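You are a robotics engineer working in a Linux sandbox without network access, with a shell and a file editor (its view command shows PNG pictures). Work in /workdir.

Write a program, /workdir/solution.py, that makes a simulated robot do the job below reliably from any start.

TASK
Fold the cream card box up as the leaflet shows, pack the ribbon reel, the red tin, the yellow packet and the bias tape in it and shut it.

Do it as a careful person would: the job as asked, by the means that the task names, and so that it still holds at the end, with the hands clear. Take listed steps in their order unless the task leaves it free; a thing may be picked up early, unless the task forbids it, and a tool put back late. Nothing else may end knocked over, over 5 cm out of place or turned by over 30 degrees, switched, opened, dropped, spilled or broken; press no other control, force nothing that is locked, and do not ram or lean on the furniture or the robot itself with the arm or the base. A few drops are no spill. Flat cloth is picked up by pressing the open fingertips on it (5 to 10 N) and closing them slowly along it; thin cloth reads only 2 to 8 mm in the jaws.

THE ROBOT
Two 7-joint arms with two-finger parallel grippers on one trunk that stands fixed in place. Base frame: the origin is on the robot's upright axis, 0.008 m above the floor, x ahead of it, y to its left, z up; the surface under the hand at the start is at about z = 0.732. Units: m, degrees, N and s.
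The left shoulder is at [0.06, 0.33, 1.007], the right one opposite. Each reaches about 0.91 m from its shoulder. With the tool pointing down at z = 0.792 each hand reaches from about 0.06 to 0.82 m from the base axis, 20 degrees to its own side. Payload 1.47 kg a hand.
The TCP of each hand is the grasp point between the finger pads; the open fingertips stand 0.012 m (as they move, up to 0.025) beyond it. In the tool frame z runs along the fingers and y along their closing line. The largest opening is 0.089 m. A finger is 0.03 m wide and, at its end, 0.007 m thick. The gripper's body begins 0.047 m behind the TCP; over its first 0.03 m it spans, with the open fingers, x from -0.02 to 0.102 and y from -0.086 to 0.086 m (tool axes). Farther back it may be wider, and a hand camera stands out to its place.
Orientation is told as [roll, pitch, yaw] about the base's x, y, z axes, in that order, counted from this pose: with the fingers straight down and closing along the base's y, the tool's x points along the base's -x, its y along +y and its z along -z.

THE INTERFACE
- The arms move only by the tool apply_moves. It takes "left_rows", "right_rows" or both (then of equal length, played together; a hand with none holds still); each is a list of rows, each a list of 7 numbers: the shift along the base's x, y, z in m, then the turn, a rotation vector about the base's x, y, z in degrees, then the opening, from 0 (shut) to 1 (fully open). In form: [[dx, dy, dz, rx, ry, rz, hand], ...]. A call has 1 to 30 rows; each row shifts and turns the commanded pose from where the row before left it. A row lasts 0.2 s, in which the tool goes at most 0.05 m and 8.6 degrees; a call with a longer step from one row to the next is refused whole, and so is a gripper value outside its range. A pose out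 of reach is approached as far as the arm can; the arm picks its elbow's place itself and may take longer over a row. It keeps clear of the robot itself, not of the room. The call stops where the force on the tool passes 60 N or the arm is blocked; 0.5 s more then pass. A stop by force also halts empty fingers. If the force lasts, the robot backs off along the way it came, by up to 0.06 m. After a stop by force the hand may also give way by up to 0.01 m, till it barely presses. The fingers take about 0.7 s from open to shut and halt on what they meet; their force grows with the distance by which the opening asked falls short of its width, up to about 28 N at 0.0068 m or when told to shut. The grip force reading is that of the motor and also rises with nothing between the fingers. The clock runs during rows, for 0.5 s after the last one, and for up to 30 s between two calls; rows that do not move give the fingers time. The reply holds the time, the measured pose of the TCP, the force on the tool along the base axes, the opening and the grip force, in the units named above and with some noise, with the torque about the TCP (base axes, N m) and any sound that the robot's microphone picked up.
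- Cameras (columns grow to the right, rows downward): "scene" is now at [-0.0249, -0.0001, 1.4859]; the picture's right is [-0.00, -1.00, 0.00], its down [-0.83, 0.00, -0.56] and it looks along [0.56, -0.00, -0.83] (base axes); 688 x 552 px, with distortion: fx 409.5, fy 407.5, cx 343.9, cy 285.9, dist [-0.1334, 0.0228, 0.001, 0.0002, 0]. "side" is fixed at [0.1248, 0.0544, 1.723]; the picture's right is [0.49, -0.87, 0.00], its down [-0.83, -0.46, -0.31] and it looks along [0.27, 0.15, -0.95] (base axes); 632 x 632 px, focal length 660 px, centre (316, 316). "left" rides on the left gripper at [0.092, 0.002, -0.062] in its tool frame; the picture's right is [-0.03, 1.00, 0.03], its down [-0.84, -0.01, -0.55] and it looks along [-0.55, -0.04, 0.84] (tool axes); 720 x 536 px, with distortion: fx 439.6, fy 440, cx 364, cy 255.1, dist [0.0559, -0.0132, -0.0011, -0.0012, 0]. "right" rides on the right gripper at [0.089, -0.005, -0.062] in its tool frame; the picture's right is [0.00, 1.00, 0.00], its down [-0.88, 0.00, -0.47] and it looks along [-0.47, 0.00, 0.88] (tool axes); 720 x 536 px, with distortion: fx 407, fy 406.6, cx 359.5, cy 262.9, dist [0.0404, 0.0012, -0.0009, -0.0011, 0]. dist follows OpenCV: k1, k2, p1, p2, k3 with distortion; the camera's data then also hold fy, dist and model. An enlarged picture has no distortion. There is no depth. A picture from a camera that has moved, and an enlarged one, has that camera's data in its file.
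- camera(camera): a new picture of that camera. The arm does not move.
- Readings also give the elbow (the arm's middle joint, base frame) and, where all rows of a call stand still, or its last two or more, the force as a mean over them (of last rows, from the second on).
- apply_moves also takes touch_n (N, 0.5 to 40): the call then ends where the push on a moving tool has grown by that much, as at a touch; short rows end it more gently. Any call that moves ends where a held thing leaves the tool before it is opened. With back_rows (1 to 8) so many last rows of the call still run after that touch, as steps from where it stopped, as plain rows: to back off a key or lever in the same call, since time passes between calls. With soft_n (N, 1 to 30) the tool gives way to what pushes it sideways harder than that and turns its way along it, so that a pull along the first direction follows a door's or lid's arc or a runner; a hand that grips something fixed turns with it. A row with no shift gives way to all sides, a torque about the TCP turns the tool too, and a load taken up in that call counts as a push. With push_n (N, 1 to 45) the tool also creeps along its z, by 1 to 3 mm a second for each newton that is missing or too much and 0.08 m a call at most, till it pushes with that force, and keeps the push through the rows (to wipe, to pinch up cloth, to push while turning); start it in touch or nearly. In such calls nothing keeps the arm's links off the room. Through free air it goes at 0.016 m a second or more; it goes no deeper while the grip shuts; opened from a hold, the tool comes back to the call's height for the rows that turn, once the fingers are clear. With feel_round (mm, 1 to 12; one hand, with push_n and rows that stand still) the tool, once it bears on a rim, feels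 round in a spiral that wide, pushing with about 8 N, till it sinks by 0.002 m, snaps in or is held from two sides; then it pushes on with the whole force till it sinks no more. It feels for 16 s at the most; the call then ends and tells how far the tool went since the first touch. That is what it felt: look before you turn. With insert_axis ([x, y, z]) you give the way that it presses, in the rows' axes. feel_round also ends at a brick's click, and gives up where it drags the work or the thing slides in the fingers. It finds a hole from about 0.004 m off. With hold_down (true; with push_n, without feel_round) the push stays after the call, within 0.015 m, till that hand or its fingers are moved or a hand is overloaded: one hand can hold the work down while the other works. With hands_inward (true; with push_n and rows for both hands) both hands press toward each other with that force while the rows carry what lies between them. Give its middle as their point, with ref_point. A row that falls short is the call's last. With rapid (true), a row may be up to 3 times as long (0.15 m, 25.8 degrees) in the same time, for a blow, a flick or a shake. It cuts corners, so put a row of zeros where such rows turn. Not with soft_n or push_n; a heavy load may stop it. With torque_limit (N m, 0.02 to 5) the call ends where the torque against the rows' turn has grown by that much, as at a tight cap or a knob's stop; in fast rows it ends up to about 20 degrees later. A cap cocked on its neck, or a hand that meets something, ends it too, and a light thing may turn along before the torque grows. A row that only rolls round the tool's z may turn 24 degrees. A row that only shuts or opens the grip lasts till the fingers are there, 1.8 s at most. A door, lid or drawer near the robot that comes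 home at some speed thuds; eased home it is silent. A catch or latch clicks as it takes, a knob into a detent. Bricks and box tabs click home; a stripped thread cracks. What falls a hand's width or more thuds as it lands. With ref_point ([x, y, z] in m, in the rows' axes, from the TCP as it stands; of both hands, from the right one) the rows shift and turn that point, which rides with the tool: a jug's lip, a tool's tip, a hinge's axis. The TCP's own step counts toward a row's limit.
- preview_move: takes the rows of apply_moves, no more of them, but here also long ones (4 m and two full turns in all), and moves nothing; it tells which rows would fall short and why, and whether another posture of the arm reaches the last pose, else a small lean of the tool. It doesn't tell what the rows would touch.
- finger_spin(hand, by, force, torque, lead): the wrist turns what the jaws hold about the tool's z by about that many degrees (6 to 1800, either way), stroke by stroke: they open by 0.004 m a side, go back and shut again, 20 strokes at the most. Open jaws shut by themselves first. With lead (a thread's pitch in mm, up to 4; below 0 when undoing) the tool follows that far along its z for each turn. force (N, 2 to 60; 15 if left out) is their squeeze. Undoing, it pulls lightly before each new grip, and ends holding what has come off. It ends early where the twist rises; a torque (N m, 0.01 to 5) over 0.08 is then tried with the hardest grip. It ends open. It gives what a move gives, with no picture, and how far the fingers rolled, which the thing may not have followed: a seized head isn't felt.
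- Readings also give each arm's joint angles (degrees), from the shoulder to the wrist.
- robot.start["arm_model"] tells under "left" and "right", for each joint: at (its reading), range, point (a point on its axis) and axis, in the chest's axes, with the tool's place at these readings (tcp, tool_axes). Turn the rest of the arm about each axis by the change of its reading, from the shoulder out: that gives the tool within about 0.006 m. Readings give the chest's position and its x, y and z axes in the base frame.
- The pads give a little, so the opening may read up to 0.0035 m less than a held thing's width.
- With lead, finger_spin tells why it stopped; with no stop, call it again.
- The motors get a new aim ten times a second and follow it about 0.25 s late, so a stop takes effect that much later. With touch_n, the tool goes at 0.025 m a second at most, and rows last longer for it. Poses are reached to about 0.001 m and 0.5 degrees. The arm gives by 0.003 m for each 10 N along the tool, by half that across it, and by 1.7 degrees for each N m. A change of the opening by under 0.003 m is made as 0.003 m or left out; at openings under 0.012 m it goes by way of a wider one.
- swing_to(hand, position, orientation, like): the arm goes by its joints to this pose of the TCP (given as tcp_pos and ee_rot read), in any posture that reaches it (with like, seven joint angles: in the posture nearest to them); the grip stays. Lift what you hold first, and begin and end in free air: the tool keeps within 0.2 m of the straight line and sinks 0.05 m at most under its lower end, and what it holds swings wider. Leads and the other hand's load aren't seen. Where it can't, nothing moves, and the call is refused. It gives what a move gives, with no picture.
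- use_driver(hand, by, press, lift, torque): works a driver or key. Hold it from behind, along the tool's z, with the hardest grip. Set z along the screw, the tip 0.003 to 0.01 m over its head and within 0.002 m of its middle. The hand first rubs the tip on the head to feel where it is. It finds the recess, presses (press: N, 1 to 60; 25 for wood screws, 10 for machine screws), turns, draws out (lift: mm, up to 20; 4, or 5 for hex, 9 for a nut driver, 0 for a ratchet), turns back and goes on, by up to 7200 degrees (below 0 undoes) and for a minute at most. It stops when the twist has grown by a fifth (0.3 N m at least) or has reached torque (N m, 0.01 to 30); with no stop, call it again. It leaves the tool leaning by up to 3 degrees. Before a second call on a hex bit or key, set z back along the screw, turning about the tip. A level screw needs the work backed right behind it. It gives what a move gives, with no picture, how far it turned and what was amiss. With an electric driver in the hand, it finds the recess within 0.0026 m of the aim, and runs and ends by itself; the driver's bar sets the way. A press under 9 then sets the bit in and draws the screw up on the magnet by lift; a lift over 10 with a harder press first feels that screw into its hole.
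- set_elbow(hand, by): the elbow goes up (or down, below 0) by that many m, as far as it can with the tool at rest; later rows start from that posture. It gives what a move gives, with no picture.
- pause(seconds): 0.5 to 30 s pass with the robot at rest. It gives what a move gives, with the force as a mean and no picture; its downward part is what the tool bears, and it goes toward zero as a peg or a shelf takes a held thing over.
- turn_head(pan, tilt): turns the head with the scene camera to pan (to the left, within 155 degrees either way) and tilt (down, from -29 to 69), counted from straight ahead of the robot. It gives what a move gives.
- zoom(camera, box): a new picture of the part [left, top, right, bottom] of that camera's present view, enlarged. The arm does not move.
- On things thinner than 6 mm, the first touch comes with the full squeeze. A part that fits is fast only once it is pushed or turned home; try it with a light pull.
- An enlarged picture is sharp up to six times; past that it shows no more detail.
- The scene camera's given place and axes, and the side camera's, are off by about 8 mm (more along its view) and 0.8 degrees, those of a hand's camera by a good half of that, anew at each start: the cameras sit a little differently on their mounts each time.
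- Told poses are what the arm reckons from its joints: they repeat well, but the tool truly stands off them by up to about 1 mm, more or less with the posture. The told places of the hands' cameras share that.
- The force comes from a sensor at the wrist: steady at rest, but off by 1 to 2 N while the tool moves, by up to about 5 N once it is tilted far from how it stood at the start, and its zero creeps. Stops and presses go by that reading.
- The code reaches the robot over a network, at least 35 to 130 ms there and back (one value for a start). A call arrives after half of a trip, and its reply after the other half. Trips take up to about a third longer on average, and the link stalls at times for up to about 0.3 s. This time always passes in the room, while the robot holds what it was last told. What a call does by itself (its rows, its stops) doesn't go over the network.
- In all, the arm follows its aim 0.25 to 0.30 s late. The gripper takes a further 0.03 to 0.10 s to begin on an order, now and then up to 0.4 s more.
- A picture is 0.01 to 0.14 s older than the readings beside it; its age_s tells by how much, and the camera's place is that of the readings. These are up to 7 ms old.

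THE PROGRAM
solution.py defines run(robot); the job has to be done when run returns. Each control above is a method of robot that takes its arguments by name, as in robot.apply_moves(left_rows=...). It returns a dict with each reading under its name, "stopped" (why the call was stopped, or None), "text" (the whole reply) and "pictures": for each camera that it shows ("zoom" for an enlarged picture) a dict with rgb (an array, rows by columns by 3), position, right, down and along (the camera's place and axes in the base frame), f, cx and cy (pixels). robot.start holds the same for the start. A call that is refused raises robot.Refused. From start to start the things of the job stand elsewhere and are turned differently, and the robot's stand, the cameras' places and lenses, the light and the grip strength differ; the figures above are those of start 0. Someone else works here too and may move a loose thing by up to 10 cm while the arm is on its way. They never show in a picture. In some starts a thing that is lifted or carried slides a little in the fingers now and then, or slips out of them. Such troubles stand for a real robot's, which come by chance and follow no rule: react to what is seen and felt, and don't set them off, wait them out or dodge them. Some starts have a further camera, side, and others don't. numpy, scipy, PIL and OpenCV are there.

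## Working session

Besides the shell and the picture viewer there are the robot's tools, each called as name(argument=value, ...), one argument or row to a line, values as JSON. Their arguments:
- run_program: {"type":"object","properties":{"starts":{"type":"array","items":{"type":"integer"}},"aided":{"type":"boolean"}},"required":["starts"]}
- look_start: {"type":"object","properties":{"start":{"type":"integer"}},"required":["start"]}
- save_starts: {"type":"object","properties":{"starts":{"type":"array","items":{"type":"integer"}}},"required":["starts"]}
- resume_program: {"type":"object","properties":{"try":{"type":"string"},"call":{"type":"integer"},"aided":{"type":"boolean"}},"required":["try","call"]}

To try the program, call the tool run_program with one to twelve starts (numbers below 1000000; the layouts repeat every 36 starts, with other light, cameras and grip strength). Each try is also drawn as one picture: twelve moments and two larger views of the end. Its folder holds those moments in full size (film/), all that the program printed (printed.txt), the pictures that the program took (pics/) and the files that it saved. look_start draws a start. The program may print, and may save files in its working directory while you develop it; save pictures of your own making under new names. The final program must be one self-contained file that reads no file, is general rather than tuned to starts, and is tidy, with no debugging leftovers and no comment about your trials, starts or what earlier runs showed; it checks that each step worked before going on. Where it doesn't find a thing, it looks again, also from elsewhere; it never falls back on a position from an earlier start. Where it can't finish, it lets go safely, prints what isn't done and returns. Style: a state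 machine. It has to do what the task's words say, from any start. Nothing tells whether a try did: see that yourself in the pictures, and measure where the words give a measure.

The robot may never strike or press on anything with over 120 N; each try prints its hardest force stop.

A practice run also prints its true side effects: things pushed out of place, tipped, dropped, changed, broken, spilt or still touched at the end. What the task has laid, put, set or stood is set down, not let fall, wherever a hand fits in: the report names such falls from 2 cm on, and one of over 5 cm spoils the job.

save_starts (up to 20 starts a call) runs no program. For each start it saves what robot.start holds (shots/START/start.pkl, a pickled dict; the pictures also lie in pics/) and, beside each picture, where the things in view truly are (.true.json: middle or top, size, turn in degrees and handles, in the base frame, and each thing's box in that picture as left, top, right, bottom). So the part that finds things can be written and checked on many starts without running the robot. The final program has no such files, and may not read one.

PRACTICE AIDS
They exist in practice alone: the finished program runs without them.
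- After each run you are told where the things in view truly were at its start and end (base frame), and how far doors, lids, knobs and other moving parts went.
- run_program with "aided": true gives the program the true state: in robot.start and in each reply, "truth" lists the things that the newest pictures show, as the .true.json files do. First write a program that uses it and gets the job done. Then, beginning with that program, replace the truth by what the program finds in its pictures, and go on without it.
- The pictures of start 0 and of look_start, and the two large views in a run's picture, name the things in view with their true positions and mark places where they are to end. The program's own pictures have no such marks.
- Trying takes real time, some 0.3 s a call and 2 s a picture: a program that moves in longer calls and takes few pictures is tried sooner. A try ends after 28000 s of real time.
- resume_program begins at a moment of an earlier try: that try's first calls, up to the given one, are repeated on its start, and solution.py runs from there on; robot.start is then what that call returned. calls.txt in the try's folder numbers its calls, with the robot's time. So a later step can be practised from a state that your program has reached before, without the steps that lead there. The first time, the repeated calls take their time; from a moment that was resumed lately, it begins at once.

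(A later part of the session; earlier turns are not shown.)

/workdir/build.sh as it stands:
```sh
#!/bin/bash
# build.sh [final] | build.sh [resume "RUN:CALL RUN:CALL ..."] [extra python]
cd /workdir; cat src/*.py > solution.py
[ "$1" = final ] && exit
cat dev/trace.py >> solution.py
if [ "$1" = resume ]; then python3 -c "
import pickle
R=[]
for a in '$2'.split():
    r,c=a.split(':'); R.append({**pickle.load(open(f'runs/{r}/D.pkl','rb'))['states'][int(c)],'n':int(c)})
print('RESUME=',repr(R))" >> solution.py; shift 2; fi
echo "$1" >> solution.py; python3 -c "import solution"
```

```bash
cd /workdir && grep -n "def find_item" -B45 -A50 src/b_vision.py; grep -nE "camera|SLOT" runs/194_start1193/log.txt | tail -30; ls runs/194_start1193/pics | tail -50 | grep png | tr '\n' ' '
```

```text
248-        pixels = view.project(box.point(points[points[:, 2] > 0.9 * points[:, 2].max()]))
249-        scores.append(np.percentile(ndimage.map_coordinates(flutes, pixels.T[::-1], order=1), 35))
250-    scores = ndimage.gaussian_filter1d(scores, 1)
251-    return angles[scores.argmax()] if scores.max() > 0.03 else SPRUNG
252-
253-
254-def calibrate(matches, box):
255-    """Solve for the flat blank's place and the cameras' mounting errors together."""
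256-    cameras = list(dict.fromkeys(match.view.camera for match in matches))
257-
258-    def misfit(values):
259-        for camera, mount in zip(cameras, values[3:].reshape(-1, 6)):
260-            camera.mount = mount * camera.slack
261-        return np.concatenate([match.misfit(box.nudged(values)) / 3 for match in matches]
262-                              + [values[:3] / 100, values[3:]])
263-
264-    result = least_squares(misfit, np.zeros(3 + 6 * len(cameras)))
265-    return box.nudged(result.x), 3 * np.sqrt(np.mean(misfit(result.x) ** 2))
266-
267-
268-def find_patch(view, name, z, grid, allowed):
269-    """The cells that an item's colour covers, level with its top if it rests at height z, or None."""
270-    score = view.likeness(name, view.project(grid.points(z + ITEM_HEIGHT))) * allowed
271-    smooth = ndimage.gaussian_filter(score, (9 if name == REEL else 5) / grid.cell)
272-    mask = ndimage.binary_opening(score > np.clip(0.4 * smooth.max(), 0.15, 0.35))
273-    peak = np.unravel_index((smooth * mask).argmax(), smooth.shape)
274-    groups, _ = ndimage.label(grid.distance(mask) <= PRINT_GAP[name] / 2)
275-    patches, _ = ndimage.label(mask & (groups == groups[peak]))
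276-    areas = np.bincount(patches.ravel(), patches.ravel() > 0)
277-    mask = areas[patches] > (0 if name in ROUND else 0.2 * areas.max())
278-    return mask if smooth[peak] >= 0.16 and 150 < mask.sum() * grid.cell ** 2 < 6000 else None
279-
280-
281-def find_middle(views, name, z, grid, allowed):
282-    """Where the lines of sight to an item cross, however it stands, or None."""
283-    across = []
284-    for view in views:
285-        mask = find_patch(view, name, z, grid, allowed)
286-        if mask is None:
287-            return None
288-        ray = grid.points(z + ITEM_HEIGHT)[mask].mean(0) - view.eye
289-        across.append(np.eye(3) - np.outer(ray, ray) / (ray @ ray))
290-    return np.linalg.solve(sum(across), sum(plane @ view.eye for plane, view in zip(across, views)))
291-
292-
293:def find_item(view, name, z, grid, allowed):
294-    """The footprint of an item that lies flat at height z, found by its colour, or None."""
295-    mask = find_patch(view, name, z, grid, allowed)
296-    if mask is None:
297-        return None
298-    shape, eye = grid.hull(mask), view.eye
299-    if name in ROUND:
300-        # Only the far and lateral edges are those of the top: the near one may be the side's.
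301-        sight = Frame(*eye[:2], z, bearing(shape.mean(0) - eye[:2]))
302-        along, across, _ = sight.local(np.c_[shape, np.full(len(shape), z)]).T
303-        centre = sight.point((along.max() - np.ptp(across) / 2, across.min() + np.ptp(across) / 2, 0))
304-        diameter = (np.ptp(across) + grid.cell) / (REEL_LABEL if name == REEL else 1)
305-        return Item(name, centre, diameter, diameter, 0)
306-    foot = eye[:2] + (shape - eye[:2]) * (eye[2] - z - 2) / (eye[2] - z - ITEM_HEIGHT)
307-    area, shape = cv2.intersectConvexConvex(shape, foot.astype(np.float32))
308-    if area <= 0:
309-        return None
310-    centre, size, yaw = cv2.minAreaRect(shape)
311-    width, length = np.sort(size) + grid.cell
312-    return Item(name, np.array([*centre, z]), length, width, yaw + 90 * (size[1] > size[0]))
313-
314-
315-def distance_from_blank(box):
316-    return WORKSPACE.distance(WORKSPACE.fill([box.point(folded_outline(name, {})) for name in PANELS]))
317-
318-
319-def map_table(view, box):
320-    """For each cell of the workspace, how far it lies inside the free table top, and how far from the leaflet."""
321-    pixels = view.project(WORKSPACE.points(box.z))
322-    card, table = view.card_and_table(pixels)
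323-    light, red, blue = view.tints(pixels)
324-    from_blank = distance_from_blank(box)
325-    beside = table & (from_blank > 10) & (from_blank < 40)
326-    if not beside.any():
327-        raise Setback("no table shows round the blank")
328-    table &= np.hypot(red - np.median(red[beside]), blue - np.median(blue[beside])) < 0.13
329-    table &= light < 1.5 * np.median(light[beside])
330-    labels, _ = ndimage.label(ndimage.binary_opening(table | (from_blank < 10), iterations=2))
331-    top = WORKSPACE.fill([WORKSPACE.hull((labels == labels.flat[from_blank.argmin()]) & table)])
332-    leaflet = ndimage.binary_closing(card & (from_blank > 12), iterations=2)
333-    leaflet = ndimage.binary_propagation(ndimage.binary_erosion(leaflet, iterations=9),
334-                                         mask=ndimage.binary_opening(leaflet, iterations=2))
335-    drawings, _ = ndimage.label(~leaflet)
336-    leaflet |= np.bincount(drawings.ravel())[drawings] < 600
337-    return WORKSPACE.distance(~top | leaflet), WORKSPACE.distance(ndimage.binary_opening(leaflet & top, iterations=3))
244:199 view_from:914 camera
261:214 view_from:914 camera
267:217 view_from:914 camera
276:225 view_from:914 camera
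292:239 view_from:914 camera
317:263 head_view:900 camera
322:266 view_from:914 camera
327:269 view_from:914 camera
331:272 home_in:1620 camera
335:SLOT [('ribbon', [-139.0, -34.0], 51, 51)] | before [] -> None | now [] -> [30. 34.]
342:280 view_from:914 camera
347:283 view_from:914 camera
351:286 home_in:1620 camera
355:SLOT [('red ti', [-146.0, -200.0], 43, 43)] | before [('ribbon', [30.0, 34.0], 50, 50)] -> [-35.  39.] | now [('ribbon', [30.0, 34.0], 50, 50)] -> [-35.  39.]
362:294 view_from:914 camera
367:297 view_from:914 camera
371:300 home_in:1620 camera
381:308 view_from:914 camera
387:312 head_view:900 camera
390:315 view_from:914 camera
394:318 view_from:914 camera
398:321 home_in:1620 camera
402:SLOT [('yellow', [142.0, -141.0], 54, 36)] | before [('ribbon', [30.0, 34.0], 50, 50), ('red ti', [-37.0, 40.0], 43, 43)] -> [ 37. -31.] | now [('ribbon', [46.0, 0.0], 53, 53), ('red ti', [-37.0, 40.0], 43, 43)] -> [-37. -31.]
409:329 view_from:914 camera
414:332 view_from:914 camera
418:335 home_in:1620 camera
422:SLOT [('bias t', [14.0, -173.0], 70, 35)] | before [('ribbon', [30.0, 34.0], 50, 50), ('red ti', [-37.0, 40.0], 43, 43), ('yellow', [37.0, -28.0], 53, 36)] -> [-39. -26.] | now [('ribbon', [30.0, 34.0], 50, 50), ('red ti', [-37.0, 40.0], 43, 43), ('yellow', [37.0, -28.0], 53, 36)] -> [-39. -26.]
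429:343 view_from:914 camera
434:345 view_from:914 camera
456:366 view_from:914 camera
266_left.png 281_right.png 307_scene.png 308_zoom.png 310_right.png 313_right.png 316_right.png 325_right.png 328_right.png 331_right.png 339_right.png 342_right.png 346_right.png 354_right.png 358_scene.png 359_zoom.png 361_right.png 364_right.png 367_right.png 375_right.png 378_right.png 381_right.png 390_right.png 392_right.png 414_right.png 
```

```bash
cd /workdir && python3 - <<'EOF'
import cv2,numpy as np
d='runs/194_start1193/pics/'
ims=[cv2.resize(cv2.imread(d+n+'_right.png'),(480,357)) for n in ('361','364','367')]
cv2.imwrite('m.png',np.hstack(ims))
EOF
grep -n "class View" -A105 src/b_vision.py
```

```text
73:class View:
74-    """A picture that can be read at points of the base frame."""
75-
76-    def __init__(self, camera, picture):
77-        self.camera, self.picture = camera, picture
78-        self.rgb = cv2.GaussianBlur(picture["rgb"].astype(np.float32), (0, 0), 0.8) + 10
79-        self.axes = np.array([picture["right"], picture["down"], picture["along"]], float)
80-
81-    @property
82-    def eye(self):
83-        return 1000 * np.asarray(self.picture["position"]) + self.camera.mount[:3] @ self.axes
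84-
85-    def project(self, points):
86-        picture = self.picture
87-        rays = (points - self.eye) @ (turn(self.camera.mount[3:], 1) @ self.axes).T
88-        x, y = np.moveaxis(rays[..., :2] / np.maximum(rays[..., 2:], 1), -1, 0)
89-        if picture.get("dist") is not None:
90-            k1, k2, p1, p2, k3 = picture["dist"]
91-            x, y = np.clip(x, -3, 3), np.clip(y, -3, 3)
92-            r2 = np.minimum(x * x + y * y, 2)
93-            k = 1 + k1 * r2 + k2 * r2 ** 2 + k3 * r2 ** 3
94-            x, y = (x * k + 2 * p1 * x * y + p2 * (r2 + 2 * x * x),
95-                    y * k + 2 * p2 * x * y + p1 * (r2 + 2 * y * y))
96-        return np.stack([picture["f"] * x + picture["cx"],
97-                         picture.get("fy", picture["f"]) * y + picture["cy"]], -1)
98-
99-    def shows(self, centre, radius):
100-        pixels = self.project(circle(centre, radius))
101-        return (pixels > 0).all() and (pixels < self.rgb.shape[1::-1]).all()
102-
103-    def colours(self, pixels):
104-        """Colours at a 2-D array of pixels; almost black outside the picture."""
105-        return cv2.remap(self.rgb, np.clip(pixels, -9, 9999).astype(np.float32), None,
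106-                         cv2.INTER_LINEAR, borderValue=(1, 1, 1))
107-
108-    def learn_colours(self, card, table):
109-        """Of these cells of the workspace, the brightest are card and the somewhat bluer ones table."""
110-        rgb = self.colours(self.project(WORKSPACE.points(TABLE_Z)))
111-        card, table = (rgb[cells & (rgb.max(-1) > 50)] for cells in (card, table))
112-        if len(card) < 200:
113-            raise Setback("the blank is not in view")
114-        white = np.median(card[card[:, 0] >= np.percentile(card[:, 0], 80)], axis=0)
115-        blue = np.log(table[:, 2] / table[:, 0] * white[0] / white[2])
116-        self.camera.white = white
117-        self.camera.table_blue = np.percentile(np.r_[TABLE_BLUE, blue[abs(blue - TABLE_BLUE) < 0.18]], 70)
118-
119-    def tints(self, pixels):
120-        """Brightness, and red and blue against green, all relative to the card."""
121-        rgb = self.colours(pixels) / self.camera.white
122-        return rgb.mean(-1), np.log(rgb[..., 0] / rgb[..., 1]), np.log(rgb[..., 2] / rgb[..., 1])
123-
124-    def card_and_table(self, pixels):
125-        light, red, blue = self.tints(pixels)
126-        burnt_out = self.colours(pixels)[..., 0] > 242
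127-        table = (blue - red > 0.45 * self.camera.table_blue) & (light > 0.13) & ~burnt_out
128-        return ~table & (light > 0.4) & (blue - red > -0.3) & (abs(red) < 0.2), table
129-
130-    def likeness(self, name, pixels):
131-        """How strongly an item's colour shows; card and table score about nought."""
132-        light, red, blue = self.tints(pixels)
133-        return (light > 0.12) * np.clip({
134-            REEL: -red - np.maximum(blue, 0.3 * red),
135-            TIN: red - 0.5 * abs(blue),
136-            PACKET: -blue - abs(red),
137-            TAPE: np.minimum(2 * red + blue, 2 * blue - red),
138-        }[name], 0, 0.9)
139-
140-    def faces(self, box, folds):
141-        """The panels' outlines in the box frame, each on its face toward the camera."""
142-        eye, faces = box.local(self.eye), []
143-        for name in PANELS:
144-            points = folded_outline(name, folds)
145-            normal = np.cross(points, np.roll(points, -1, 0)).sum(0)
146-            normal *= np.sign(normal @ (eye - points[0])) / np.linalg.norm(normal)
147-            faces.append(points + normal * CARD / 2)
148-        return faces
149-
150-    def silhouette(self, box, folds):
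151-        """Points of the box that lie on its silhouette, and the outward normals in the picture."""
152-        faces = self.faces(box, folds)
153-        mask = np.zeros(self.rgb.shape[:2], np.uint8)
154-        for face in faces:
155-            cv2.fillPoly(mask, [np.round(self.project(box.point(face))).astype(np.int32)], 1)
156-        points, tangents = np.concatenate([along_outline(face) for face in faces[1:]], axis=1)
157-        mask = cv2.morphologyEx(mask, cv2.MORPH_CLOSE, np.ones((9, 9), np.uint8))
158-        pixels = self.project(box.point(points))
159-        normals = (self.project(box.point(points + tangents)) - pixels) @ [[0, 1], [-1, 0]]
160-        normals /= np.linalg.norm(normals, axis=1, keepdims=True) + 1e-9
161-        before, after = (ndimage.map_coordinates(mask, (pixels + k * normals).T[::-1], order=0, cval=9)
162-                         .astype(int) for k in (-3, 3))
163-        keep = before + after == 1
164-        return points[keep], (normals * (before - after)[:, None])[keep]
165-
166-    def match(self, box, folds, reach):
167-        """Pair silhouette points with the nearest end of the card within reach pixels.
168-
169-        Raised panels may be shaded, so only their hue tells them from the table.
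170-        Flat ones are bright, but may overhang it.
171-        """
172-        points, normals = self.silhouette(box, folds)
173-        if not len(points):
174-            return Match(self, points, normals, normals, 0.0)
175-        pixels = self.project(box.point(points))
176-        steps = np.arange(-reach - 8.0, reach + 9.0)
177-        lines = pixels[:, None] + steps[:, None] * normals[:, None]
178-        card, table = self.card_and_table(lines)
```

View /workdir/m.png

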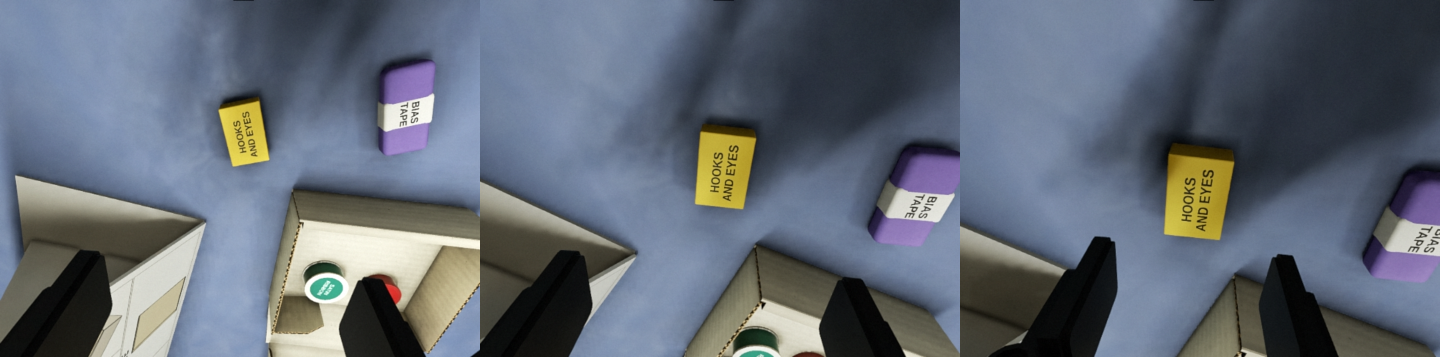

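```bash
cd /workdir && ./build.sh final && python3 -c "import solution" && awk 'length>120' solution.py | wc -l && wc -l solution.py && cp solution.py bak/final_v11.py && rm -rf bak/src195 && cp -r src bak/src195; python3 -m pyflakes solution.py 2>&1 | head
```

```text
0
1842 solution.py
python3.13: No module named pyflakes
```

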